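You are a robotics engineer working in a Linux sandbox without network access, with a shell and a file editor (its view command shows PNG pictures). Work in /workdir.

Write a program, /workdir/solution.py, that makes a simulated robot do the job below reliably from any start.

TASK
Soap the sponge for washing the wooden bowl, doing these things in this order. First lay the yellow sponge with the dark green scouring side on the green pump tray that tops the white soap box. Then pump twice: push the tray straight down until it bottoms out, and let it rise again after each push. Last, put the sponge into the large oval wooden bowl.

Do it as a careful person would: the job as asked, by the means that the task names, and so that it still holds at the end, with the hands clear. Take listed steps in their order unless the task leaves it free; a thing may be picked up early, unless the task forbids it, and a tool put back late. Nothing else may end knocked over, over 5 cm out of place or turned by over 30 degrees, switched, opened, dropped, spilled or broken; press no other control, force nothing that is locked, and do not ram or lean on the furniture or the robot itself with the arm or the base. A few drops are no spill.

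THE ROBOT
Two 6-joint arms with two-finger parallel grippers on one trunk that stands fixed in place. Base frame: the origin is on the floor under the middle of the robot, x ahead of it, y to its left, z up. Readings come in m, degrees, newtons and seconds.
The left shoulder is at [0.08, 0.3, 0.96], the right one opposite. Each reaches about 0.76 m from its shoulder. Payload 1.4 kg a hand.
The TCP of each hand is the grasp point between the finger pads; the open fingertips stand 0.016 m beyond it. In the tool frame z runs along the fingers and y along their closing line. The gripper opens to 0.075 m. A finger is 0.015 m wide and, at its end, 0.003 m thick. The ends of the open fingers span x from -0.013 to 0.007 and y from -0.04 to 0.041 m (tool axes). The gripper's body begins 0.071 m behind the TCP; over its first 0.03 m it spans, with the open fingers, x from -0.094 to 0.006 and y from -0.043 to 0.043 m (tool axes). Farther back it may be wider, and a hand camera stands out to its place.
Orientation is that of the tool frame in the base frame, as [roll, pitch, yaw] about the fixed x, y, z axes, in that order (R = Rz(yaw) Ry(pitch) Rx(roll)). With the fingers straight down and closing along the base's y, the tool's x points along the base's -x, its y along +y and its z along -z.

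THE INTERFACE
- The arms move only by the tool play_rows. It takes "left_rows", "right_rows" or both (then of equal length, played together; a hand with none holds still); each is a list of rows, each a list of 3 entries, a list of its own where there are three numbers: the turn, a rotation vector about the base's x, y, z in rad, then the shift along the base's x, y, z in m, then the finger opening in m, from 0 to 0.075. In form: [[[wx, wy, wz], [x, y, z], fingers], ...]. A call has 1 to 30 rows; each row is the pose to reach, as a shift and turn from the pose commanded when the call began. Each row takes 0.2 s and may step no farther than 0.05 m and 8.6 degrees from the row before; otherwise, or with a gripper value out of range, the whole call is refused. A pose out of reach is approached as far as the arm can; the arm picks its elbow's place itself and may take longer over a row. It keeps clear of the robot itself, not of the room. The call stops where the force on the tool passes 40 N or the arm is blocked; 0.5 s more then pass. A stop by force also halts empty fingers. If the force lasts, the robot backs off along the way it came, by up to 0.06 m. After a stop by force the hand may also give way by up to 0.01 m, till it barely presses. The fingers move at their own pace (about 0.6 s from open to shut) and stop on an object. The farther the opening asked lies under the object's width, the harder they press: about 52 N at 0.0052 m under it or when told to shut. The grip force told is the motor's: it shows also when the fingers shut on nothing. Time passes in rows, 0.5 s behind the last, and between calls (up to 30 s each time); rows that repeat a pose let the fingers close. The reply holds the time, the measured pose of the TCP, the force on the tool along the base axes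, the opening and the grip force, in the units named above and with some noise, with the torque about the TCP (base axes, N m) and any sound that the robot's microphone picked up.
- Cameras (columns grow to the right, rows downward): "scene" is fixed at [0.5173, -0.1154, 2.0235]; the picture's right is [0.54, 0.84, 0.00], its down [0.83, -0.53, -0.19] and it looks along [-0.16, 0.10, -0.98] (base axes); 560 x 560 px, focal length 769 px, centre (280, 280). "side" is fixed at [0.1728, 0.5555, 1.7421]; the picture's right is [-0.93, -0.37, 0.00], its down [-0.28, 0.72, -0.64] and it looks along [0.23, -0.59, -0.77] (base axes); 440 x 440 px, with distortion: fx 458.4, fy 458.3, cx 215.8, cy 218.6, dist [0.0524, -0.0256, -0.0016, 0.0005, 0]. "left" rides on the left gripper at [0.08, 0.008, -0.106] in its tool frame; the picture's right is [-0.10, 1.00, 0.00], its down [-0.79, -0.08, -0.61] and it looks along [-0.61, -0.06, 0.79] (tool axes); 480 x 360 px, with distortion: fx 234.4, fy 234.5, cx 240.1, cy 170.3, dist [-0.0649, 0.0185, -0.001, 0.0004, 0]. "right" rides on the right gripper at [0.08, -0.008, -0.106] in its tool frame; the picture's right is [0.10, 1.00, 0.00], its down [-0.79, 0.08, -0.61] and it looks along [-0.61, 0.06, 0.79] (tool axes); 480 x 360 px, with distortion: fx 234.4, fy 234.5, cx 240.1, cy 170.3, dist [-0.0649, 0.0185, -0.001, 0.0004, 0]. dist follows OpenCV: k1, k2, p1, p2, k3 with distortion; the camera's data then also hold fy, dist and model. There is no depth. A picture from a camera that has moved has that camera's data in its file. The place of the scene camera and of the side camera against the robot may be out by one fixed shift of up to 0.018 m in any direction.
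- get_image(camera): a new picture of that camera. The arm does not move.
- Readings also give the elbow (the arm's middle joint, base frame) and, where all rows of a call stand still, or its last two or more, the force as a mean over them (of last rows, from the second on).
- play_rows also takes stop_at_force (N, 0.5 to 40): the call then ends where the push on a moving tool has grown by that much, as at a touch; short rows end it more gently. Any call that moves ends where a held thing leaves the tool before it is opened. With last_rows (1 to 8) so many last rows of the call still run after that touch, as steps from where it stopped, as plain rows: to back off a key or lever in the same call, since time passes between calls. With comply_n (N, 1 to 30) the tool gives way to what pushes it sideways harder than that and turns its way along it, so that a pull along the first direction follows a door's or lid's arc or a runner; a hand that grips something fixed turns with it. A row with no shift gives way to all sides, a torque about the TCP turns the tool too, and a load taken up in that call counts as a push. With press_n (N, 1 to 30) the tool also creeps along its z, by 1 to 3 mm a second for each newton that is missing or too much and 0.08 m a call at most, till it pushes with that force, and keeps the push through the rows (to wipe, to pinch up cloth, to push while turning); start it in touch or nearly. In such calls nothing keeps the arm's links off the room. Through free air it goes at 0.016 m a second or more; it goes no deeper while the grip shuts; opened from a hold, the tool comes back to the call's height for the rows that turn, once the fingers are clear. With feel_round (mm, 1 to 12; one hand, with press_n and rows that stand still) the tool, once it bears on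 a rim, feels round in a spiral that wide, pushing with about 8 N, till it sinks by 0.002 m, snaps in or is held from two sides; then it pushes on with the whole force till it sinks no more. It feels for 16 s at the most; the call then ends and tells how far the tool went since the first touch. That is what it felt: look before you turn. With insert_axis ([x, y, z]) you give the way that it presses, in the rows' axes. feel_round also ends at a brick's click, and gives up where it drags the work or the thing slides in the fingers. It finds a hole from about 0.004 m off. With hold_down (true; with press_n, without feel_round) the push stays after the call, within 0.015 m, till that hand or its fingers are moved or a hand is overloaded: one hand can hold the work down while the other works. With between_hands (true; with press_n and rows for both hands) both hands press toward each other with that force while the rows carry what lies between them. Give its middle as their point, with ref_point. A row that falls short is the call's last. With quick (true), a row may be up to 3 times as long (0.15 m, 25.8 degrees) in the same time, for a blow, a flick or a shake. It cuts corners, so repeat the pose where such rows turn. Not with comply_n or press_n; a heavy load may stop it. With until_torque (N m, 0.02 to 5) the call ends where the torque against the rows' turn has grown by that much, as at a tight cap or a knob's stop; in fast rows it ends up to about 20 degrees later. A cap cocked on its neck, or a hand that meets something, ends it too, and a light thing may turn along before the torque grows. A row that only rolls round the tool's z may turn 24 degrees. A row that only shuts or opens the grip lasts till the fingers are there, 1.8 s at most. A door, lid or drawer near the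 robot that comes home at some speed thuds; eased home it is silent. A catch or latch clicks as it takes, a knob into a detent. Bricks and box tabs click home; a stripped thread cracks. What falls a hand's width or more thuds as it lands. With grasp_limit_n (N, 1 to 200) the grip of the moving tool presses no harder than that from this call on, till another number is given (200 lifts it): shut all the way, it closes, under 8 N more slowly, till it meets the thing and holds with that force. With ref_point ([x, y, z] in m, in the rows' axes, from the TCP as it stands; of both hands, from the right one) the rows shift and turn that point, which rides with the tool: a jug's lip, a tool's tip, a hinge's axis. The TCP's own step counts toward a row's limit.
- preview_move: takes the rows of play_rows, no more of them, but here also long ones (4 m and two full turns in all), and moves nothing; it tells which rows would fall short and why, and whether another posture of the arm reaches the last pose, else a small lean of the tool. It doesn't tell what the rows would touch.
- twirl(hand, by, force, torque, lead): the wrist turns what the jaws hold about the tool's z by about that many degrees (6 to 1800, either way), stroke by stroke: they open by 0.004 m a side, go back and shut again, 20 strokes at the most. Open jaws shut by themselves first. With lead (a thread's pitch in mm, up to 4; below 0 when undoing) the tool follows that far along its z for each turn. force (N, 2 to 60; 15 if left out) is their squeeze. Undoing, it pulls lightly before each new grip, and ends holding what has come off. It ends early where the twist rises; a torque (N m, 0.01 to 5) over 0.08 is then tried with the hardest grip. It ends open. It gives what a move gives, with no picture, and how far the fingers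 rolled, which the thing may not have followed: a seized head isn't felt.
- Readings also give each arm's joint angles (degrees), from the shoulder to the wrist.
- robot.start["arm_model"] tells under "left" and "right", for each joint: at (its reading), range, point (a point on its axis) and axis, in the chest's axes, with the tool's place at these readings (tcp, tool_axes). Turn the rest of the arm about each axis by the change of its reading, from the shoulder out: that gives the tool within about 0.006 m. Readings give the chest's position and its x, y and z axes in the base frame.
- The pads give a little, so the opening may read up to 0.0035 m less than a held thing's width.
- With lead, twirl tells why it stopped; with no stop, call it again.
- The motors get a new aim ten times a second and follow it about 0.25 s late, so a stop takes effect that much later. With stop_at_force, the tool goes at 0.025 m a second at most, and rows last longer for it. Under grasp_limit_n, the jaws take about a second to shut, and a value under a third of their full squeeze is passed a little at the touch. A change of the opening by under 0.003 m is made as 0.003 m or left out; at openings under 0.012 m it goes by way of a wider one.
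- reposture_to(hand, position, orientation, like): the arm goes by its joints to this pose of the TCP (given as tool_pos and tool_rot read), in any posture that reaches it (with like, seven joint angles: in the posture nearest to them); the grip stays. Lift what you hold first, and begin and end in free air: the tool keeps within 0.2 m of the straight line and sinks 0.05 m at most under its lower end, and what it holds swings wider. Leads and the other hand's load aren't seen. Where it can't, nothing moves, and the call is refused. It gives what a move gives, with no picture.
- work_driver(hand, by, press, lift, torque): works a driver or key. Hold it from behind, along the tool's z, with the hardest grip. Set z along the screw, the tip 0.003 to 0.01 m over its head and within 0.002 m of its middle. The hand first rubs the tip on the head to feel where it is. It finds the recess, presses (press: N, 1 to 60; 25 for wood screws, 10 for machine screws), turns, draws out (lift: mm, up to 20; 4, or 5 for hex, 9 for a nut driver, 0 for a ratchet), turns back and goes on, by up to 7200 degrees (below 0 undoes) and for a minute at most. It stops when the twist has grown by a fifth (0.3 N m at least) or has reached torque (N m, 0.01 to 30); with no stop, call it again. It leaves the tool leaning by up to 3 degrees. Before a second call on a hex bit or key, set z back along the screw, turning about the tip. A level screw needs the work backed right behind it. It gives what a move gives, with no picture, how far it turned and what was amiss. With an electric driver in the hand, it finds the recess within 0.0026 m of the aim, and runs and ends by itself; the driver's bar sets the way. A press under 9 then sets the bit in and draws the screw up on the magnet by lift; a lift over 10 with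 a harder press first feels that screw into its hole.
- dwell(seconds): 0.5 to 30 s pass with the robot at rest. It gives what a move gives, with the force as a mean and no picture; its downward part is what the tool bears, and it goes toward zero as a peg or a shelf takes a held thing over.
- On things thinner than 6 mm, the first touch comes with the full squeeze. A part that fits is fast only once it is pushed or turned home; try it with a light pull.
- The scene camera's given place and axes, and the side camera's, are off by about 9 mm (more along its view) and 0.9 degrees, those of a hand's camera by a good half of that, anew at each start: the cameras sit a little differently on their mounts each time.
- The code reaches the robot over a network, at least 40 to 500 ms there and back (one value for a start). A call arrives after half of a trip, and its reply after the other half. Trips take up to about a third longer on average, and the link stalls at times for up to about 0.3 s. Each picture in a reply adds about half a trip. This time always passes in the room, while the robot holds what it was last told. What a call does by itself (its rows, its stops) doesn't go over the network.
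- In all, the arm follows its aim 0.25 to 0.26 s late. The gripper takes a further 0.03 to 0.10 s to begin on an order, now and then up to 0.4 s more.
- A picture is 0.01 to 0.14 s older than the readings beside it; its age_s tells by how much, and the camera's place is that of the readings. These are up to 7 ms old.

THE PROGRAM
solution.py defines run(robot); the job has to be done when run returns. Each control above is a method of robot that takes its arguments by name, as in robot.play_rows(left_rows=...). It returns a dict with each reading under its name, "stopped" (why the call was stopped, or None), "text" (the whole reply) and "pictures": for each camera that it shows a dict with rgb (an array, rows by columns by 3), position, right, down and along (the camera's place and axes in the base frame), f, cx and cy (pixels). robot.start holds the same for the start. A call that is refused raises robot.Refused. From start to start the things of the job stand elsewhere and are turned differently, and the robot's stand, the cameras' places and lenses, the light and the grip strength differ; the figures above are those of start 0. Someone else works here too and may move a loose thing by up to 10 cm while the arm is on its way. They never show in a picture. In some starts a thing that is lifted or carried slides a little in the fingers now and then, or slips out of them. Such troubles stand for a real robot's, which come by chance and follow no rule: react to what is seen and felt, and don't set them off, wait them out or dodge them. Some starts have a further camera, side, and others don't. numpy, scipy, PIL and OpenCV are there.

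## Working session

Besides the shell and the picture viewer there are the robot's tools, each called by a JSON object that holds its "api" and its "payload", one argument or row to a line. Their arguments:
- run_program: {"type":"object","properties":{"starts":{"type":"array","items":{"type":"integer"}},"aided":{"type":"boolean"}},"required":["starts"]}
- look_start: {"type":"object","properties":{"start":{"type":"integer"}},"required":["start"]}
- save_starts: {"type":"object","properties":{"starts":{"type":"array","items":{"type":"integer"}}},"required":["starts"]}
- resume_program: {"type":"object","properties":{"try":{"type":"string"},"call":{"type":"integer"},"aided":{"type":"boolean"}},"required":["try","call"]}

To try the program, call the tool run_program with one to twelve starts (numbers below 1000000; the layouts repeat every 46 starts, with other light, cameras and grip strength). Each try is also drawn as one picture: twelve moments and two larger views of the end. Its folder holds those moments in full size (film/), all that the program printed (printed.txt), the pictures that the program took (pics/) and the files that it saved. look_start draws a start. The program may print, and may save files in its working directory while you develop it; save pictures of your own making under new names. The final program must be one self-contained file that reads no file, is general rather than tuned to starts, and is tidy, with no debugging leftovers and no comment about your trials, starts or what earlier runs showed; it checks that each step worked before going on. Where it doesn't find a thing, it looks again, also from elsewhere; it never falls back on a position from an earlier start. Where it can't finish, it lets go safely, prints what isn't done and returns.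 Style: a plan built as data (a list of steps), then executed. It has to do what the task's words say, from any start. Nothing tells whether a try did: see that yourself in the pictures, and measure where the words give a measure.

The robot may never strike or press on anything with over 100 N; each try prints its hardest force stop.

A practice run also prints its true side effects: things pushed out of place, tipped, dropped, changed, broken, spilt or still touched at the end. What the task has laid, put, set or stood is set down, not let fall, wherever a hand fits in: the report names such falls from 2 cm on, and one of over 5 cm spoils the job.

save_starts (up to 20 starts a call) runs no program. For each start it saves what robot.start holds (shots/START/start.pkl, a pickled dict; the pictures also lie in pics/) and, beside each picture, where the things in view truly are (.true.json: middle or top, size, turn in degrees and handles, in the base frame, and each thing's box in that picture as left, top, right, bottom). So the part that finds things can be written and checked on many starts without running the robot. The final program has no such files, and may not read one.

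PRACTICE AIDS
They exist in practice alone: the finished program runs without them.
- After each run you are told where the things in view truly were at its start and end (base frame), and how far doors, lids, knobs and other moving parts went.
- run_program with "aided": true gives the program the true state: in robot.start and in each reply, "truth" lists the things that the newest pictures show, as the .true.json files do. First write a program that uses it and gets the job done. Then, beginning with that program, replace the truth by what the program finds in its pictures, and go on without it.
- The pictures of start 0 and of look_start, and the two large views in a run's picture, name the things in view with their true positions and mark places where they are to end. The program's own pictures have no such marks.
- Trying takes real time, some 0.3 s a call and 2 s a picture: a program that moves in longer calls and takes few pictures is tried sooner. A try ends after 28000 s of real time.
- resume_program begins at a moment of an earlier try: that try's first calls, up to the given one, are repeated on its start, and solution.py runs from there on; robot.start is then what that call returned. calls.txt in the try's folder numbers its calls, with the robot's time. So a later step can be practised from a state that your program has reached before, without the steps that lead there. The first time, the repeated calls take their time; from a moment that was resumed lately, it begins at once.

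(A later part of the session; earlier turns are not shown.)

```bash
cd /workdir && cat k_eyes.py k_see.py
```

```text
def looks_soaped(sighting):
    view = sighting.view
    whole = view.silhouette((sighting.skew @ sighting.pose).carry(SHAPES[sighting.shape])) & ~view.hidden
    red, green = view.rgb[..., 0], view.rgb[..., 1]
    pale = view.coloured(80, 175, 0.15, 0.35) & (red > 0.55 * green) & (red > 0.28 * view.white)
    return np.sum(whole & pale) > 0.7 * np.sum(whole)


def stance_of(pose):
    """A pose without its place and turn on the worktop."""
    return Pose(pose.pos * UP, turn(2, -pose.yaw) @ pose.rot)


class Eyes:
    """Takes pictures and keeps the room up to date from them."""

    def __init__(self, link, arms, room):
        self.link, self.arms, self.room = link, arms, room
        pictures = link.state["pictures"]
        self.fixed = [camera for camera in pictures if camera not in HANDS]
        self.mount = {hand: arms[hand].reading.inverted() @ camera_pose(pictures[hand]) for hand in HANDS}
        self.mount_score = {hand: -20 * np.sum(MOUNT_SHIFTS ** 2, 1) for hand in HANDS}
        self.soaped = False

    def view(self, camera):
        picture = self.link.picture(camera)
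        if camera in HANDS:
            pose = camera_pose(picture).shifted(-SAG * UP)
            view = View(picture, pose, pose @ self.mount[camera].inverted())
            if self.arms[camera]["finger_gap"] > OPEN - 0.002:
                self.mount_score[camera] += np.maximum(fingertip_fit(view), 0) ** 2
            view.pos = view.pos + view.tool.rot @ MOUNT_SHIFTS[self.mount_score[camera].argmax()]
        else:
            view = View(picture, camera_pose(picture))
        for hand, arm in self.arms.items():
            tool = view.tool if hand == camera else arm.tool
            centres, radii = arm_balls(tool, forward(hand, arm.joints)[2], arm["finger_gap"])
            view.hidden |= view.covered_by(centres, radii + (0.002 if hand == camera else 0.015))
            if arm.held is not None and view.depth(tool.pos) > 0.08:
                view.carried |= view.silhouette((tool @ arm.held).carry(slab(SPONGE + 0.008)))
        view.hidden |= view.carried
        return view

    def sightings(self, views, thing, stances, near=None):
        """The soaped sponge has nearly the tray's colour, so it is looked for only if no dry one shows clearly."""
        found = (s for view in views for s in sightings_in(view, thing, stances, near=near))
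        if thing != "sponge":
            return list(found)
        found = [] if self.soaped else [s for s in found if not looks_soaped(s)]
        if all(s.merit < 0.6 for s in found):
            found += [s for view in views for s in soaped_sightings_in(view, stances, near) if looks_soaped(s)]
        return found

    def take_in(self, groups, views, doubt=STANDING):
        """Work out the things' poses and the hands' misreadings from agreeing sightings."""
        poses, skews, _ = adjust(sum(groups.values(), []), {thing: group[0].pose for thing, group in groups.items()}, doubt)
        for thing, pose in poses.items():
            known = getattr(self.room, thing)
            half_turns = 0 if known is None else np.round((known.yaw - pose.yaw) / np.pi)
            setattr(self.room, thing, Pose(pose.pos, pose.rot @ turn(2, np.pi * half_turns)))
        for hand in HANDS:
            skew = skews.get(id(views.get(hand)))
            if skew is not None:
                shift = (skew @ views[hand].tool).pos - views[hand].tool.pos
                self.room.misread[hand] = Pose(shift + SAG * UP, skew.rot)
        if "sponge" in groups:
            self.soaped = self.soaped or any(s.merit > 0.6 and looks_soaped(s) for s in groups["sponge"])
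        self.link.robot.saw(self, groups, views) #DBG

    def find_sponge(self, views, box):
        """Agreeing sightings of the sponge, at the height of what it rests on. One that has been handled may rest in any way."""
        def possible(pose):
            return box is None or not afloat(pose, box, 0.03)

        stances = SPONGE_STANCES[:1] if self.room.sponge is None else SPONGE_STANCES
        group = agreeing([s for s in self.sightings(views, "sponge", stances) if possible(s.pose)])
        if group and len(stances) > 1:
            free = adjust(group, {"sponge": group[0].pose}, STANDING + [0, 0, 0.05, 0, 0, 0])[0]["sponge"]
            rests = [free.shifted((way.pos - free.pos) * UP) for way in stances if abs(way.rot[2, 2] - free.rot[2, 2]) < 0.15]
            group[0].pose = min(filter(possible, rests), key=lambda rest: abs(rest.pos[2] - free.pos[2]), default=group[0].pose)
        return group

    def survey(self, with_sponge):
        """Look for the things anywhere on the worktop with all cameras; tells which were not found."""
        room = self.room
        views = {camera: self.view(camera) for camera in self.fixed + list(HANDS)}
        groups = {thing: agreeing(self.sightings(views.values(), thing, [ON_WORKTOP])) for thing in ("box", "bowl")}
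        box = next((s.pose for s in groups["box"] if s.merit > 0.5), None)
        if with_sponge:
            groups["sponge"] = self.find_sponge(views.values(), box)
        covered = box is None and any(s.pose.pos[2] > WORKTOP + BOX[2] for s in groups.get("sponge", [])[:1])
        if covered:
            del groups["box"]
        found = {thing: group for thing, group in groups.items() if group}
        if found:
            self.take_in(found, views)
        if covered and room.sponge.rot[2, 2] > 0.5 and not room.sponge_on_tray():
            room.box = room.box.shifted((room.sponge.pos - room.box.pos) * [1, 1, 0])
        if np.isinf(room.front) and room.box is not None and room.sponge is not None:
            nearest, room.left = min(room.box.pos[0], room.sponge.pos[0]), max(room.box.pos[1], room.sponge.pos[1])
            room.front = np.fmin(nearest, np.fmax.reduce([front_edge(views[camera], nearest) for camera in self.fixed]) + 0.06)
        return set(groups) - set(found)

    def close_up(self, thing, *cameras):
        """Look for a thing about where it was last seen; tells how far from there it lies."""
        known = getattr(self.room, thing)
        views = {camera: self.view(camera) for camera in cameras}
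        found = self.sightings(views.values(), thing, [stance_of(known)], known)
        group = agreeing(found)
        if not group:
            self.link.robot.saw(self, {}, views, found) #DBG
            raise Setback(f"the {thing} is not to be seen where it was")
        first, doubt = group[0], STANDING
        turned = (first.pose.yaw - known.yaw + np.pi / 2) % np.pi - np.pi / 2
        if abs(turned) < 0.3 and np.linalg.norm(first.pose.pos - known.pos) < 0.03:
            first.pose, doubt = Pose(first.pose.pos, turn(2, -turned) @ first.pose.rot), np.append(STANDING[:5], 0.06)
        self.take_in({thing: group}, views, doubt)
        pose = getattr(self.room, thing)
        setattr(self.room, thing, Pose(pose.pos * [1, 1, 0], turn(2, pose.yaw)) @ stance_of(known))
        return np.linalg.norm((pose.pos - known.pos)[:2])

    def glance(self, thing, hand):
        """The small shift at which a hand's camera sees the thing, or None if it is not about where it should be."""
        view, tool = self.view(hand), self.arms[hand].tool
        shift, overlap = nudge(view, SHOWN_BY[thing][-1], self.soaped, view.tool @ tool.inverted() @ getattr(self.room, thing))
        self.link.robot.glanced(self, hand, thing, view, shift, overlap) #DBG
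        return shift if overlap > (0.75 if thing == "box" else 0.45) else None

    def bowl_has_stayed(self):
        """Whether the fixed cameras still see the bowl where it was."""
        known = self.room.bowl
        try:
            if self.close_up("bowl", *self.fixed) < 0.025:
                self.room.bowl = known
                return True
        except Setback:
            pass
        return False

    def sees_sponge_in_bowl(self, hand):
        """Whether a camera sees some square centimetres of the sponge's green through the bowl's opening."""
        rim = self.room.bowl.carry(SHAPES["bowl"][SHAPES["bowl"][:, 2] > BOWL[2] - 0.001])
        for camera in [hand] + self.fixed:
            view = self.view(camera)
            green = opened(view.silhouette(rim) & view.coloured(70, 175, 0.2, 0.2) & ~view.hidden, 3)
            print("  in bowl", camera, (1e4 * green.sum() * (view.depth(self.room.bowl.pos) / view.focal[0]) ** 2).round(1)) #DBG
            if green.sum() * (view.depth(self.room.bowl.pos) / view.focal[0]) ** 2 > 6e-4:
                return True
        return False


# ---------------------------------------------------------------- finding things
def slab(size, middle=0.0):
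    """Points on a block with rounded edges."""
    round_, up = grid(np.radians([0, 45, 90]), np.radians([0, 45, 90]))
    radii = np.array([0.005, 0.005, 0.002])
    corner = size / 2 - radii + radii * np.column_stack([np.cos(up) * np.cos(round_), np.cos(up) * np.sin(round_), np.sin(up)])
    signs = np.column_stack(grid([-1, 1], [-1, 1], [-1, 1]))
    return np.unique((signs[:, None] * corner).reshape(-1, 3).round(6), axis=0) + middle * UP


def bowl_shell():
    ring, angle = grid(np.arange(len(BOWL_OUTSIDE[0])), np.radians(np.arange(0, 360, 10)))
    reach, height = np.array(BOWL_OUTSIDE)[:, ring]
    return np.column_stack([reach * BOWL[0] / 2 * np.cos(angle), reach * BOWL[1] / 2 * np.sin(angle), height])


SHAPES = {"pad": slab(SPONGE * [1, 1, 0.25], SPONGE[2] * 0.375), "sponge": slab(SPONGE),
          "tray": slab(TRAY, BOX[2] - TRAY[2] / 2), "bowl": bowl_shell()}
STANDING = np.array([0.08, 0.08, 0.002, 0.015, 0.015, 1.0])
LYING, ON_EDGE = Pose(SPONGE[2] / 2 * UP, np.eye(3)), Pose(SPONGE[1] / 2 * UP, turn(0, np.pi / 2))
LEANING = [Pose(0.042 * UP, turn(1, np.radians(slope))) for slope in (-42, 42)]
ON_WORKTOP = Pose(WORKTOP * UP, np.eye(3))
SPONGE_STANCES = [ON_WORKTOP @ way for way in [LYING, ON_EDGE, LYING.shifted(BOX * UP), ON_EDGE.shifted(BOX * UP), *LEANING]]
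SHOWN_BY = {"sponge": ("pad", "sponge"), "box": ("tray",), "bowl": ("bowl",)}


def masks(view, shape, soaped):
    """Masks, by several thresholds, in one of which the shape should stand out. Soap turns the sponge pale green."""
    green = view.coloured(70, 175, 0.15, 0.08)
    red = view.rgb[..., 0] / view.white
    if shape == "bowl":
        return [view.coloured(26, *limits) for limits in ((44, 0.6, 0.4), (42, 0.5, 0.5), (39, 0.42, 0.6), (39, 0.66, 0.55))]
    if shape == "tray":
        return [green & (red > level) for level in (0.17, 0.26, 0.34)]
    if soaped:
        pale = view.rgb[..., 0] / (view.rgb[..., 1] + 1e-3)
        return [green & (pale > level) & (red > 0.17) for level in (0.45, 0.56, 0.6, 0.64, 0.68, 0.72)] * (shape == "sponge")
    pads = [green & (red < level) for level in (0.2, 0.28, 0.4, 0.6)]
    return pads if shape == "pad" else [pad | view.coloured(40, 100, sat, 0.2) for pad, sat in zip(pads, (0.45, 0.55, 0.5, 0.45))]


def opened(mask, width):
    return cv2.morphologyEx(mask.astype(np.uint8), cv2.MORPH_OPEN, np.ones((width, width), np.uint8))


def blobs(view, shape, soaped, rest, near):
    """Patches of the shape's colour over the worktop that have about its size; a carried sponge does not part them."""
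    found = []
    size = np.ptp(SHAPES[shape], axis=0)
    for mask in masks(view, shape, soaped):
        mask = opened(mask & ~view.carried, 3 if view.tool is None else 5)
        _, parts, stats, _ = cv2.connectedComponentsWithStats(mask, connectivity=4)
        joined = cv2.connectedComponents(mask | view.carried, connectivity=4)[1]
        patches = [parts == label for label in np.flatnonzero(stats[:, cv2.CC_STAT_AREA] > 60)[1:]]
        parted = [patch for patch in patches if joined[patch][0] in joined[view.carried][:1]]
        for blob in patches + [a | b for a, b in itertools.combinations(parted, 2)]:
            area = blob.sum()
            height = rest + SHAPES[shape][:, 2].mean()
            place = view.on_level(np.argwhere(blob).mean(0)[::-1], height, near and near.pos)[0]
            share = area * (view.depth(place) / view.focal[0]) ** 2 / (size[0] * size[1])
            if (0.04 < share < 3 and 0.2 < place[0] < 1.1 and -0.7 < place[1] < 0.6
                    and (near is None or np.linalg.norm((place - near.pos)[:2]) < 0.2)
                    and all(np.sum(blob ^ other) > 0.04 * area for other, _ in found)):
                found.append((blob, place))
    return found


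@dataclass
class Sighting:
    view: View
    thing: str
    shape: str
    edge: np.ndarray
    pose: Pose = None
    skew: Pose = None
    merit: float = 0.0


def adjust(sightings, guesses, doubt=STANDING):
    """Poses of the things and skews of the views that best explain the outlines, and what is left unexplained."""
    views = list({id(s.view): s.view for s in sightings}.values())

    def unpack(x):
        x = x[len(sightings):].reshape(-1, 6)
        poses = {name: Pose(guesses[name].pos + step[:3], spin_of(step[3:]) @ guesses[name].rot)
                 for name, step in zip(guesses, x * doubt)}
        return poses, {id(view): view.skew(error) for view, error in zip(views, x[len(guesses):])}

    def residuals(x, slack):
        poses, skews = unpack(x)
        parts = [x]
        for s, halo in zip(sightings, x):
            corners = s.view.project_flat((skews[id(s.view)] @ poses[s.thing]).carry(SHAPES[s.shape]))
            off = (outside_by(corners, s.edge) + 1.5 * halo) / (0.8 + 0.006 * np.ptp(s.edge, axis=0).max()) / slack
            parts.append(np.sign(off) * np.sqrt(np.log1p(off ** 2) * 60 / max(len(off), 60)))
        return np.concatenate(parts)

    x = np.zeros(len(sightings) + 6 * (len(guesses) + len(views)))
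    for slack in (20, 5, 1):
        x = least_squares(residuals, x, args=(slack,), ftol=3e-3 if slack > 1 else 1e-3, xtol=1e-3, max_nfev=20).x
    return *unpack(x), np.sum(residuals(x, 1) ** 2)


def fit_outline(sighting, blob, hidden, guess, doubt):
    """The sighting with the pose that suits its outline best, and a merit from 0 to 1 for how well that explains the blob."""
    view = sighting.view
    poses, skews, unexplained = adjust([sighting], {sighting.thing: guess}, doubt)
    fitted = replace(sighting, pose=poses[sighting.thing], skew=skews[id(view)])
    corners = (fitted.skew @ fitted.pose).carry(SHAPES[sighting.shape])
    whole = view.silhouette(corners)
    overlap = np.sum(blob & whole) / np.sum(blob | (whole & ~hidden))
    flat = view.project_flat(corners).astype(np.float32)
    share = min(np.sum(blob) / cv2.contourArea(flat[hull_order(flat)]), 1)
    fitted.merit = overlap ** 3 * share ** 0.5 * np.exp(-unexplained / 100)
    if sighting.shape == "bowl":
        fitted.merit *= min(np.median(view.val[blob]) / view.white / 0.75, 1) ** 3
    return fitted


def sightings_in(view, thing, stances, soaped=False, near=None, doubt=STANDING):
    """Every patch that may show the thing in one of the stances (poses over the origin), the most telling first."""
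    found = []
    for stance, shape in [(stance, shape) for stance in stances for shape in SHOWN_BY[thing][-1 if stance.rot[2, 2] < 0.5 else 0:]]:
        for blob, place in blobs(view, shape, soaped, stance.pos[2], near):
            hidden = view.hidden & ~blob
            if shape == "tray":
                hidden |= view.coloured(40, 100, 0.5, 0.3)
            if shape == "bowl" and view.tool is None:
                hidden |= view.ahead > view.ahead[blob].max() - 0.012
            sighting = Sighting(view, thing, shape, view.outline(blob, hidden))
            if len(sighting.edge) < 25:
                continue
            guesses = [Pose(place * [1, 1, 0], turn(2, yaw)) @ stance for yaw in np.radians(np.arange(0, 180, 15))]
            misses = [np.abs(outside_by(view.project_flat(g.carry(SHAPES[shape])), sighting.edge)).mean() for g in guesses]
            for guess in [guesses[np.argmin(misses)]] + [near] * (near is not None):
                fitted = fit_outline(sighting, blob, hidden, guess, doubt)
                if near is not None:
                    moved = np.linalg.norm((fitted.pose.pos - near.pos)[:2])
                    fitted.merit *= (0.8 + 0.2 * np.exp(-(moved / 0.01) ** 2)) * (1 - 0.4 * np.sin(fitted.pose.yaw - near.yaw) ** 2)
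                found.append(fitted)
    return sorted(found, key=lambda s: -s.merit)


def contrast(view, likeness, pixels, across):
    """How clearly each of these outline pixels parts a thing's colours from others; NaN where it cannot be seen."""
    inside, outside = (view.sample(likeness, pixels + side * across) for side in (-1, 1))
    seen = np.all((pixels > 0) & (pixels < view.val.shape[::-1]), -1)
    seen &= (view.sample(view.hidden.astype(np.float32), pixels + across) == 0) | ((inside > 0.3) & ~view.carried.any())
    return np.where(seen, np.clip((inside - outside) / 0.15, -1, 1) * np.minimum(inside / 0.45, 1), np.nan)


NUDGES = np.column_stack(grid(*[np.arange(-0.012, 0.0121, 0.0015)] * 3))


def nudge(view, shape, soaped, pose):
    """The small shift that lays the shape's outline best on the picture, and how well it then covers its colours."""
    likeness = view.mint if soaped and shape == "sponge" else np.mean(masks(view, shape, False), 0, dtype=np.float32)
    rim, normal = view.rim(pose.carry(SHAPES[shape]), 200)
    across = normal * np.minimum(0.003 * view.focal[0] / np.maximum(view.depth(rim), 0.02), 15)[:, None]
    seen = np.isfinite(contrast(view, likeness, view.project(rim)[None], across)[0]) & (view.depth(rim) > 0.02)
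    if seen.sum() < 12:
        return np.zeros(3), 0.0
    fits = np.nan_to_num(contrast(view, likeness, view.project(rim[seen] + NUDGES[:, None]), across[seen]), nan=0.4).mean(1)
    weights = np.exp(fits / 0.03 - np.sum((NUDGES / 0.008) ** 2, 1))
    shift = weights @ NUDGES / weights.sum()
    parts = cv2.connectedComponents(opened((likeness > 0.3) & ~view.hidden, 5))[1]

    def overlap(lengthwise):
        whole = view.silhouette(pose.shifted(shift + lengthwise * pose.rot[:, 0]).carry(SHAPES[shape])) & ~view.hidden
        blob = np.isin(parts, parts[whole]) & (parts > 0)
        return np.sum(blob & whole) / max(np.sum(blob | whole), 1)

    shows_an_end = overlap(0) > max(overlap(-0.04), overlap(0.04)) + 0.05
    return shift, overlap(0) * shows_an_end


def soaped_sponge_near(view, guess):
    """Thresholds hardly part the soaped sponge from the tray, so its outline is tried out round a guessed pose."""
    rng = np.random.default_rng(0)
    best = guess[None]
    for scale, reach, count in ((1.0, 4.5, 30000), (0.4, 3.5, 6000), (0.2, 2.5, 4000), (0.1, 2.5, 3000)):
        steps = rng.normal(0, scale, (count, 6)) * [0.012, 0.012, 0.01, 0.04, 0.04, 0.09]
        parents = best[np.arange(count) % len(best.pos)]
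        trials = Pose(parents.pos + steps[:, :3], spin_of(steps[:, 3:]) @ parents.rot)
        rim, normal = view.rim(best[0].carry(SHAPES["sponge"]), 60)
        pixels = view.project(trials.carry(best[0].local(rim)))
        fits = np.nan_to_num(contrast(view, view.mint, pixels, reach * normal), nan=0.5).mean(1)
        best = trials[np.argsort(-fits)[:30]]
    blob = view.silhouette(best[0].carry(SHAPES["sponge"]))
    if fits.max() < 0.8 or blob.sum() < 500:
        return []
    hidden = view.hidden & (view.mint < 0.3)
    sighting = Sighting(view, "sponge", "sponge", view.outline(blob, hidden))
    start = Pose(np.append(best.pos[0, :2], guess.pos[2]), turn(2, best[0].yaw - guess.yaw) @ guess.rot)
    return [replace(fit_outline(sighting, blob, hidden, start, STANDING), merit=fits.max() ** 4)] if len(sighting.edge) > 25 else []


def soaped_sightings_in(view, stances, near):
    if near is None:
        return sightings_in(view, "sponge", stances, True)
    return soaped_sponge_near(view, near) or [
        fine for rough in sightings_in(view, "sponge", stances, True, near)[:1] for fine in soaped_sponge_near(view, rough.pose)]


def alike(pose, other):
    """Whether two poses have about the same slant."""
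    return abs(pose.rot[:, 2] @ other.rot[:, 2]) > 0.85


def agreeing(sightings):
    """Of one thing's sightings, the set from different views that tells the most about one place."""
    def backing(anchor):
        best = {}
        for s in sightings:
            rays = np.array([anchor.pose.pos, (s.skew @ s.pose).pos]) - s.view.pos
            lengths = np.linalg.norm(rays, axis=1)
            apart = np.linalg.norm(rays[0] / lengths[0] - rays[1] / lengths[1])
            if (apart < 2.5 * s.view.doubt[3] + 0.05 / lengths[1] and abs(np.sin(s.pose.yaw - anchor.pose.yaw)) < 0.5
                    and abs(s.pose.pos[2] - anchor.pose.pos[2]) < 0.008 and alike(s.pose, anchor.pose)):
                best.setdefault(id(s.view), s)
        return [anchor] + [s for key, s in best.items() if key != id(anchor.view)]

    def weight(group):
        mirrored = np.exp(-(max(-group[0].pose.pos[1] - 0.36, 0) / 0.1) ** 2)
        return sum(s.merit ** 2 for s in group) * mirrored * (1.0 if group[0].view.tool is None else 0.8)

    sightings = sorted((s for s in sightings if s.merit > 0.2), key=lambda s: -s.merit)
    return max(map(backing, sightings), key=weight, default=[])


def front_edge(view, behind):
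    """Where the bright worktop ends towards the robot, searched for from a line that is known to lie on it."""
    x = np.arange(behind + 0.03, 0.2, -0.005)
    points = np.column_stack(grid(x, np.linspace(-0.25, 0.15, 21), WORKTOP)).reshape(len(x), -1, 3)
    pixels = view.project(points)
    seen = np.all((pixels > 0) & (pixels < view.val.shape[::-1]), -1) & (view.sample(view.hidden.astype(np.float32), pixels) == 0)
    light = view.sample(view.val, pixels)
    bright = seen & (light > 0.6 * np.percentile(light[:6], 70))
    dark = np.sum(seen & ~bright, 1) > np.maximum(2 * bright.sum(1), 4)
    return x[dark.argmax()] if dark.any() else np.nan
```

```bash
cd /workdir && cat head.py k_world.py k_plan.py
```

```text
import functools
import itertools
from dataclasses import dataclass, replace

import cv2
import numpy as np
from scipy import ndimage
from scipy.optimize import least_squares
from scipy.spatial.transform import Rotation


class Setback(Exception):
    """A step did not go as planned; it may be tried again."""


# ---------------------------------------------------------------- the things and the room
WORKTOP = 0.91
SPONGE = np.array([0.09, 0.06, 0.032])
BOX = np.array([0.13, 0.09, 0.048])
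TRAY = np.array([0.116, 0.076, 0.008])
BOWL = np.array([0.34, 0.233, 0.104])
BOWL_OUTSIDE = ([0.40, 0.52, 0.70, 0.82, 0.877, 0.935, 1.0], [0.0, 0.008, 0.02, 0.035, 0.055, 0.08, 0.104])
BOWL_INSIDE = ([0.0, 0.40, 0.52, 0.67, 0.77, 0.83, 0.89, 0.95], [0.010, 0.011, 0.016, 0.028, 0.042, 0.06, 0.082, 0.104])
FINGER_END = ((0.016, (-0.0075, 0.003), 0.0025), (-0.016, (-0.04, 0.0015), 0.0093))
OPEN, TOUCH, PINCH, SHUT = 0.075, 0.046, 0.032, 0.0
SAG = 0.01
RANDOM = np.random.default_rng(0)


@dataclass
class Pose:
    pos: np.ndarray
    rot: np.ndarray

    @property
    def yaw(self):
        return float(np.arctan2(self.rot[1, 0], self.rot[0, 0]))

    def __matmul__(self, other):
        return Pose(self.pos + apply(self.rot, other.pos), self.rot @ other.rot)

    def __getitem__(self, index):
        return Pose(self.pos[index], self.rot[index])

    def inverted(self):
        back = np.swapaxes(self.rot, -1, -2)
        return Pose(-apply(back, self.pos), back)

    def shifted(self, shift):
        return Pose(self.pos + shift, self.rot)

    def carry(self, points):
        """Points given in this frame, in the outer frame."""
        return self.pos[..., None, :] + points @ np.swapaxes(self.rot, -1, -2)

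    def local(self, points):
        return (points - self.pos) @ self.rot


def grid(*axes):
    return [a.ravel() for a in np.meshgrid(*axes, indexing="ij")]


def level_unit(vec):
    return vec * [1, 1, 0] / np.hypot(vec[0], vec[1])


def heading_of(vec):
    return np.arctan2(vec[..., 1], vec[..., 0])


def angle_between(rot_a, rot_b):
    return np.arccos(np.clip((np.sum(rot_a * rot_b, (-1, -2)) - 1) / 2, -1, 1))


def corner_distance(*overs):
    """Distance from the region in which all of these coordinates are negative."""
    over = np.stack(overs, -1)
    return np.linalg.norm(np.maximum(over, 0), axis=-1) + np.minimum(over.max(-1), 0)


def box_distance(points, half):
    return corner_distance(*np.moveaxis(np.abs(points) - half, -1, 0))


def afloat(sponge, box, margin=0.0):
    """Whether a sponge with this pose would lie at the tray's height but beside the box, which cannot be."""
    place = box.local(sponge.pos)
    return place[2] > BOX[2] and box_distance(place[:2], BOX[:2] / 2) > margin


def bowl_reach(points):
    """0 in the bowl's middle, 1 at its rim."""
    return np.hypot(points[..., 0] / BOWL[0], points[..., 1] / BOWL[1]) * 2


@functools.cache
def bowl_field(cell=0.0025):
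    cells = np.moveaxis(np.indices((104, 84, 80)), 0, -1) * cell
    reach = bowl_reach(cells)
    solid = (reach <= 1) & (cells[..., 2] <= np.interp(reach, *BOWL_INSIDE))
    field = np.where(solid, 0.5 - ndimage.distance_transform_edt(solid), ndimage.distance_transform_edt(~solid) - 0.5)
    return field * cell, cell


def bowl_distance(points):
    field, cell = bowl_field()
    folded = np.concatenate([np.abs(points[..., :2]), points[..., 2:]], -1)
    return ndimage.map_coordinates(field, np.moveaxis(folded, -1, 0) / cell, order=1, mode="nearest")


def hand_balls(gap):
    """Balls (x, y, z, radius) round the hand and its camera; the radii allow for the wrist's play."""
    finger = [(-0.002, 0.002, 0.011, 0.005), (-0.003, 0.003, 0.0, 0.009), (-0.006, 0.005, -0.016, 0.013),
              (-0.009, 0.008, -0.034, 0.018), (-0.013, 0.010, -0.055, 0.024)]
    balls = [(x, side * (gap / 2 + y), z, r) for x, y, z, r in finger for side in (-1, 1)]
    balls += [(x, y, -0.088, r) for x, r in ((-0.012, 0.027), (-0.045, 0.03), (-0.078, 0.03)) for y in (-0.03, 0.03)]
    balls += [(-0.044, 0, -0.125, 0.045), (0.012, 0, -0.122, 0.018), (0.036, 0, -0.119, 0.018),
              (0.06, 0, -0.116, 0.019), (0.085, 0, -0.113, 0.032)]
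    return np.array(balls)


def sponge_balls():
    x, y = grid([-0.031, 0.0, 0.031], [-0.016, 0.016])
    return np.column_stack([x, y, 0 * x, np.full(len(x), SPONGE[2] / 2)])


def arm_balls(tool, links, gap, held=None):
    """Centres and radii of balls round the whole arm, with the sponge if held gives its pose in the tool."""
    balls = hand_balls(gap)
    if held is not None:
        sponge = sponge_balls()
        balls = np.vstack([balls, np.column_stack([held.carry(sponge[:, :3]), sponge[:, 3]])])
    share = np.array([[0.5, 0.5, 0, 0, 0], [0, 1, 0, 0, 0], [0, 0.67, 0.33, 0, 0], [0, 0.33, 0.67, 0, 0],
                      [0, 0, 1, 0, 0], [0, 0, 0, 1, 0], [0, 0, 0, 0, 1]])
    centres = np.concatenate([tool.carry(balls[:, :3]), share @ links], -2)
    return centres, np.concatenate([balls[:, 3], [0.04, 0.05, 0.04, 0.04, 0.05, 0.045, 0.045]])


class Room:
    """What the cameras have shown. Box and bowl are posed at their foot, the sponge at its middle.
    front and left bound the part of the worktop that is known to bear things."""

    def __init__(self):
        self.sponge = self.box = self.bowl = None
        self.front, self.left = np.inf, -np.inf
        self.misread = {hand: Pose(SAG * UP, np.eye(3)) for hand in HANDS}

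    def as_read(self, hand, tool):
        """What the motors read when the hand truly has this pose."""
        return Pose(tool.pos + self.misread[hand].pos, self.misread[hand].rot @ tool.rot)

    def as_true(self, hand, tool):
        return Pose(tool.pos - self.misread[hand].pos, self.misread[hand].rot.T @ tool.rot)

    def joints_for(self, hand, tool):
        tool = self.as_read(hand, tool)
        return inverse(hand, tool.pos, tool.rot)

    def sponge_on_tray(self):
        place = self.box.local(self.sponge.pos) - (BOX[2] + SPONGE[2] / 2) * UP
        return np.all(np.abs(place) < [0.03, 0.022, 0.01])

    def room_at(self, places):
        """Distance of places on the worktop from the box and the bowl."""
        return np.minimum(box_distance(self.box.local(places), BOX * [0.5, 0.5, 1]), bowl_distance(self.bowl.local(places + 0.08 * UP)))

    def is_free(self, places, radius):
        """Whether these places lie on known worktop, with so much room round them."""
        x, y = places[:, 0], places[:, 1]
        return (x >= self.front) & (y <= self.left) & (y > self.right_end() + 0.1) & (self.room_at(places) > radius)

    def right_end(self):
        """Tall furniture may stand beside the worktop: only as far as the bowl lies is the room known to be free."""
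        if self.bowl is None:
            return -0.3
        return min(-0.3, self.bowl.pos[1] - np.hypot(*(self.bowl.rot[1, :2] * BOWL[:2] / 2)))

    def clearance(self, hand, q, gap, held=None, with_sponge=False):
        """Centres of the arm's balls and their distance from the worktop, the things, the furniture and the other arm."""
        pos, rot, links = forward(hand, q)
        centres, radii = arm_balls(self.as_true(hand, Pose(pos, rot)), links, gap, held)
        x, y, z = np.moveaxis(centres, -1, 0)
        gaps = [z - WORKTOP, corner_distance(0.25 - x, y - self.right_end()), corner_distance(0.5 - x, 1.39 - z),
                corner_distance(x - 0.24, y * SIDE[hand] + 0.22)]
        if self.box is not None:
            gaps.append(box_distance(self.box.local(centres), BOX * [0.5, 0.5, 1]))
        if self.bowl is not None:
            gaps.append(bowl_distance(self.bowl.local(centres)))
            gaps.append(corner_distance(0.7 - x, self.bowl.pos[1] + 0.13 - y, z - WORKTOP - BOWL[2]))
        if with_sponge and self.sponge is not None:
            gaps.append(box_distance(self.sponge.local(centres), SPONGE / 2))
        return centres, np.min(gaps, 0) - radii


# ---------------------------------------------------------------- choosing poses
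HOVER = 0.06
TRAY_FACE = np.column_stack(grid(np.linspace(-0.5, 0.5, 5) * TRAY[0], np.linspace(-0.5, 0.5, 4) * TRAY[1], BOX[2]))


def strain(room, hand, tool, gap, held=None, touching=False):
    """Cost of tool poses: infinite out of reach or in collision, higher near either."""
    q, slack = room.joints_for(hand, tool)
    cost = np.full(slack.shape, np.inf)
    near = (slack > np.radians(3)) & (q[..., 2] > LEAST_ELBOW + np.radians(1))
    free = room.clearance(hand, q[near], gap, held)[1]
    tips, rest = free[:, :4].min(1), free[:, 4:].min(1)
    value = (np.maximum(1 - np.degrees(slack[near]) / 12, 0) ** 2 + np.maximum((50 - np.degrees(q[near][:, 2])) / 18, 0) ** 2
             + 2 * np.maximum(1 - rest / 0.015, 0) ** 2)
    cost[near] = np.where((rest > 0) & (touching | (tips > 0)), value, np.inf)
    return cost


def way_out(tool, sponge):
    """Direction in which the open hand leaves the sponge: up and back along its length."""
    length = sponge.rot[..., 0]
    lean = np.sum(tool.rot[..., 2] * length, -1, keepdims=True)
    way = sponge.rot[..., 2] - 0.6 * lean * length
    return way / np.linalg.norm(way, axis=-1, keepdims=True)


def over(sponge, grasp, height):
    tool = sponge @ grasp
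    return tool.shifted(height * way_out(tool, sponge))


def grasp_poses(heading, tilt, roll, back):
    """The fingertips reach equally deep at any tilt, and are centred at any roll."""
    rot = tool_axes(heading, tilt, roll)
    height = 0.011 * np.cos(tilt) - 0.005 + 0.03 * np.abs(np.sin(roll))
    return Pose(np.column_stack([-back * np.cos(heading), -0.014 * rot[:, 1, 2], height]), rot)


def grasp_set():
    """Tool poses in the sponge's frame that close across its width, their costs, and the holds that they come to."""
    heading, tilt, roll, back = grid([0, np.pi], np.radians(np.arange(-60, 61, 10)), np.radians([-12, -6, 0, 6, 12]),
                                     [-0.026, -0.013, 0.0, 0.013, 0.026])
    sees_end_only = np.degrees(tilt) > 55
    cost = (np.degrees(roll) / 4.5) ** 2 + (back / 0.022) ** 2 + ((np.degrees(tilt) - 10) / 50) ** 2 + 1.5 * sees_end_only
    kinds, kind_of = np.unique([tilt, back], axis=1, return_inverse=True)
    holds = grasp_poses(0 * kinds[0], kinds[0], 0 * kinds[0], kinds[1]).inverted()
    return grasp_poses(heading, tilt, roll, back), cost, holds, kind_of


GRASPS, GRASP_COST, HOLDS, HOLD_OF = grasp_set()


def access(room, hand, sponge, grasps=GRASPS, hover=HOVER):
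    """Cost of coming to the sponge (one pose or many) with each grasp and leaving it again."""
    sponge = Pose(sponge.pos[..., None, :], sponge.rot[..., None, :, :])
    return strain(room, hand, sponge @ grasps, OPEN) + 0.5 * strain(room, hand, over(sponge, grasps, hover), OPEN)


def tray_seats(room):
    """Poses of the sponge on the tray, with the cost of lying askew."""
    skew = np.radians([0, -12, 12, -25, 25, -45, 45, -68, 68, 90])
    skew = np.concatenate([skew, skew + np.pi])
    seat = room.box.pos + UP * (BOX[2] + SPONGE[2] / 2)
    return Pose(np.tile(seat, (len(skew), 1)), turn(2, room.box.yaw + skew)), 9 * np.abs(np.sin(skew))


def worktop_seats(room):
    """Poses of the sponge on free worktop."""
    x, y = grid(np.arange(0.34, 0.62, 0.04), np.arange(-0.25, 0.2, 0.06))
    places = np.column_stack([x, y, np.full(len(x), WORKTOP + SPONGE[2] / 2)])
    places = places[room.is_free(places, 0.075)]
    index, yaw = grid(np.arange(len(places)), np.radians(np.arange(0, 360, 30)))
    return Pose(places[index], turn(2, yaw))


def hangs(sponge):
    """1 where the sponge hangs by its end, 0 where it is more nearly level."""
    return np.clip((np.abs(sponge.rot[..., 2, 0]) - 0.8) / 0.08, 0, 1)


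def bowl_settling(sponge):
    """How far the sponge's middle sinks when it is let go at these poses (in the bowl's frame), and how far it rolls."""
    azimuth = np.arctan2(sponge.rot[..., 1, 0], sponge.rot[..., 0, 0])
    along, across = grid([-1.0, 1.0], [-1.0, 1.0])
    corners = np.column_stack([along, across, -np.ones(4)]) * (SPONGE / 2 - [0.003, 0.003, 0])
    pitch = roll = 0 * azimuth
    for _ in range(6):
        rot = turn(2, azimuth) @ turn(1, pitch) @ turn(0, roll)
        points = Pose(sponge.pos * [1, 1, 0], rot).carry(corners)
        rise = np.interp(bowl_reach(points), *BOWL_INSIDE) - points[..., 2]
        pitch, roll = pitch - 0.5 * rise @ along / (2 * SPONGE[0]), roll + 0.5 * rise @ across / (2 * SPONGE[1])
    normal, reach = rot[..., 2], bowl_reach(sponge.pos)
    misfit = np.degrees(np.arccos(np.minimum(np.abs(np.sum(normal * sponge.rot[..., 2], -1)), 1)))
    slope = np.degrees(np.arccos(normal[..., 2]))
    tumbles = np.clip(np.max([(misfit - 20) / 30, (slope - 38) / 15, (reach - 0.6) / 0.1, hangs(sponge)], 0), 0, 1)
    stands = np.clip((np.abs(sponge.rot[..., 2, 0]) - 0.94) / 0.04, 0, 1) * np.clip((0.5 - reach) / 0.2, 0, 1)
    floor = BOWL_INSIDE[1][0] + SPONGE[2] / 2 + 0.003 + 0.012 * stands
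    drop = sponge.pos[..., 2] - (rise.mean(-1) * (1 - tumbles) + floor * tumbles)
    return drop, np.sum(normal * sponge.rot[..., 1], -1) * (1 - hangs(sponge))


def bowl_cost(room, tool, held):
    """Cost of letting go at these tool poses. A sponge that rolls as it settles may wedge between the open fingers."""
    sponge = room.bowl.inverted() @ tool @ held
    balls = sponge_balls()
    gap = (bowl_distance(sponge.carry(balls[:, :3])) - balls[:, 3]).min(-1)
    drop, roll = bowl_settling(sponge)
    reach, finger_under = bowl_reach(sponge.pos), tool.rot[..., 2, 1]
    cost = (400 * np.maximum(drop - 0.006, 0) + 1500 * np.maximum(-gap, 0) + 200 * np.maximum(sponge.pos[..., 2] - 0.045, 0)
            + 30 * roll ** 2 + 14 * finger_under ** 2 + 4 * reach ** 2)
    return np.where(reach < 0.8, cost, np.inf)


def bowl_release(room, hand, holds, breed=12):
    """For each hold (the sponge's pose in the tool), the best tool pose to let go in the bowl, and its cost."""
    def tools(spec):
        pos = room.bowl.carry(spec[..., :3])
        out = pos - arm_base(hand)
        return Pose(pos, tool_axes(np.arctan2(out[..., 1], out[..., 0]) + spec[..., 3], spec[..., 4], 0.0, spec[..., 5]))

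    rng = np.random.default_rng(0)
    span = np.array([0.15, 0.10, 0.05, 0.4, 0.7, 2.0])
    spec = rng.uniform(-1, 1, (60000, 6)) * span + [0, 0, 0.078, 0, 0.8, 0]
    spec = spec[bowl_reach(spec) < 0.85]
    spec = spec[np.argsort(~np.isfinite(strain(room, hand, tools(spec), OPEN)), kind="stable")[:40 * breed]]
    spec = np.tile(spec, (len(holds.pos), 1, 1))
    for scale in 0.2 * 0.72 ** np.arange(9):
        cost = strain(room, hand, tools(spec), OPEN) + bowl_cost(room, tools(spec), holds[:, None])
        best = np.take_along_axis(spec, np.argsort(cost)[:, :10, None], 1)
        fresh = np.repeat(best, breed, 1)
        spec = np.concatenate([best, fresh + rng.normal(0, scale, fresh.shape) * span], 1)
        if np.isinf(cost).all():
            break
    return tools(best[:, 0]), cost.min(1)


def bowl_exit(room, hand, tool):
    """The shift by which the open hand leaves the sponge in the bowl: back and up, but not along its closing line."""
    lift = np.array([0.3, 0.6, 1.0, 1.5, 2.5])
    ways = lift[:, None] * (UP - tool.rot[:, 1] * tool.rot[2, 1]) - tool.rot[:, 2]
    ways *= 0.07 / np.linalg.norm(ways, axis=1, keepdims=True)
    tools = Pose(tool.pos + np.array([0.2, 0.5, 1.0])[:, None, None] * ways, np.broadcast_to(tool.rot, (3, len(lift), 3, 3)))
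    return ways[np.argmin(np.minimum(strain(room, hand, tools, OPEN, touching=True), 10).sum(0) + 0.5 * np.log(lift) ** 2)]


def press(room, hand, now):
    """Cost, hand and tool pose for pushing on the sponge's middle with shut fingertips, as upright as may be."""
    top = room.sponge.pos + UP * SPONGE[2] / 2
    tilt, spin = grid(np.radians(np.arange(0, 66, 5)), np.radians(np.arange(-90, 91, 15)))
    rot = tool_axes(heading_of(top - arm_base(hand)), tilt, 0.0, spin)
    tools = Pose(top - 0.016 * rot[..., 2], rot)
    cost = (strain(room, hand, tools.shifted(-0.02 * UP), SHUT, touching=True) + strain(room, hand, tools.shifted(0.04 * UP), SHUT)
            + 6 * (1 - np.cos(tilt)) + 0.5 * angle_between(rot, now.rot) + 3 * np.linalg.norm(now.pos - top))
    return cost.min(), hand, tools[cost.argmin()]


def sweep(room, hand, quarter):
    """Cost, hand, tool pose in the sponge's frame, and pull for shifting the sponge by one of its four sides."""
    sponge = room.sponge
    side = turn(2, sponge.yaw + quarter * np.pi / 2)[:, 0]
    out, top = np.abs(np.array([side, UP]) @ sponge.rot) @ SPONGE / 2
    tilt, veer, spin = grid(np.radians(np.arange(10, 66, 5)), np.radians(np.arange(-45, 46, 15)), np.radians(np.arange(-90, 91, 30)))
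    rot = tool_axes(heading_of(sponge.pos - arm_base(hand)) + veer, tilt, 0.0, spin)
    behind = out + 0.008 + 0.012 * np.maximum(rot[..., 2] @ side, 0) / np.cos(tilt)
    tools = Pose(sponge.pos + behind[:, None] * side + (top - 0.012) * UP - 0.016 * rot[..., 2], rot)
    bearing, length = grid(np.radians([-30, -15, 0, 15, 30]), [0.06, 0.09, 0.12])
    pulls = -length[:, None] * (turn(2, bearing) @ side)
    ends = Pose(sponge.pos + pulls, np.tile(turn(2, sponge.yaw), (len(pulls), 1, 1)))
    onward = np.min([access(room, taker, ends) + GRASP_COST for taker in HANDS], (0, 2))
    clear = room.is_free(ends.pos, 0.05) & (room.room_at(sponge.pos + pulls / 2) > 0.03)
    outcome = np.where(clear, np.minimum(onward, 20) + 8 * bearing ** 2 - 20 * length + 100 * out, np.inf)
    way = np.array([sum(strain(room, hand, tools.shifted(share * pull), SHUT) for share in (0, 0.5, 1)) for pull in pulls])
    cost = way + outcome[:, None] + strain(room, hand, tools.shifted(0.026 * UP), SHUT) + veer ** 2 + 4 * tilt
    pull, tool = np.unravel_index(cost.argmin(), cost.shape)
    return cost.min(), hand, sponge.inverted() @ tools[tool], pulls[pull]


def vantage(room, hand, near, held, mount, points, reach, steep):
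    """A tool pose not far from near, in which the hand's camera looks down on the points past fingers and sponge."""
    shift = RANDOM.uniform([-1, -1, 0.3], [1, 1, 1.2], (20000, 3)) * reach
    swing = RANDOM.normal(0, 2 * reach, (20000, 3)) * RANDOM.uniform(0, 1, (20000, 1))
    tools = Pose(near.pos + shift, spin_of(swing) @ near.rot)
    cameras = tools @ mount
    rays = points - cameras.pos[:, None]
    rays /= np.linalg.norm(rays, axis=-1, keepdims=True)
    local = rays @ cameras.rot
    seen = np.all(np.abs(local[..., :2]) < [0.92, 0.64] * local[..., 2:], -1)
    centres, radii = arm_balls(mount.inverted(), np.zeros((5, 3)), OPEN if held is None else PINCH, held)
    for centre, radius in zip(centres, radii + 0.01):
        if centre[2] > 1.2 * radius:
            seen &= local @ centre < np.sqrt(centre @ centre - radius ** 2)
    grazing = np.maximum(rays[..., 2].mean(1) + steep, 0)
    cost = (strain(room, hand, tools, OPEN, held) + 15 * (1 - seen.mean(1)) + 15 * grazing + 60 * np.maximum(room.front - tools.pos[:, 0], 0)
            + (2 * np.linalg.norm(shift, axis=1) + 0.4 * np.linalg.norm(swing, axis=1)) / reach)
    if np.isinf(cost.min()):
        raise Setback(f"the {hand} arm has no place to look from")
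    return tools[cost.argmin()]
```

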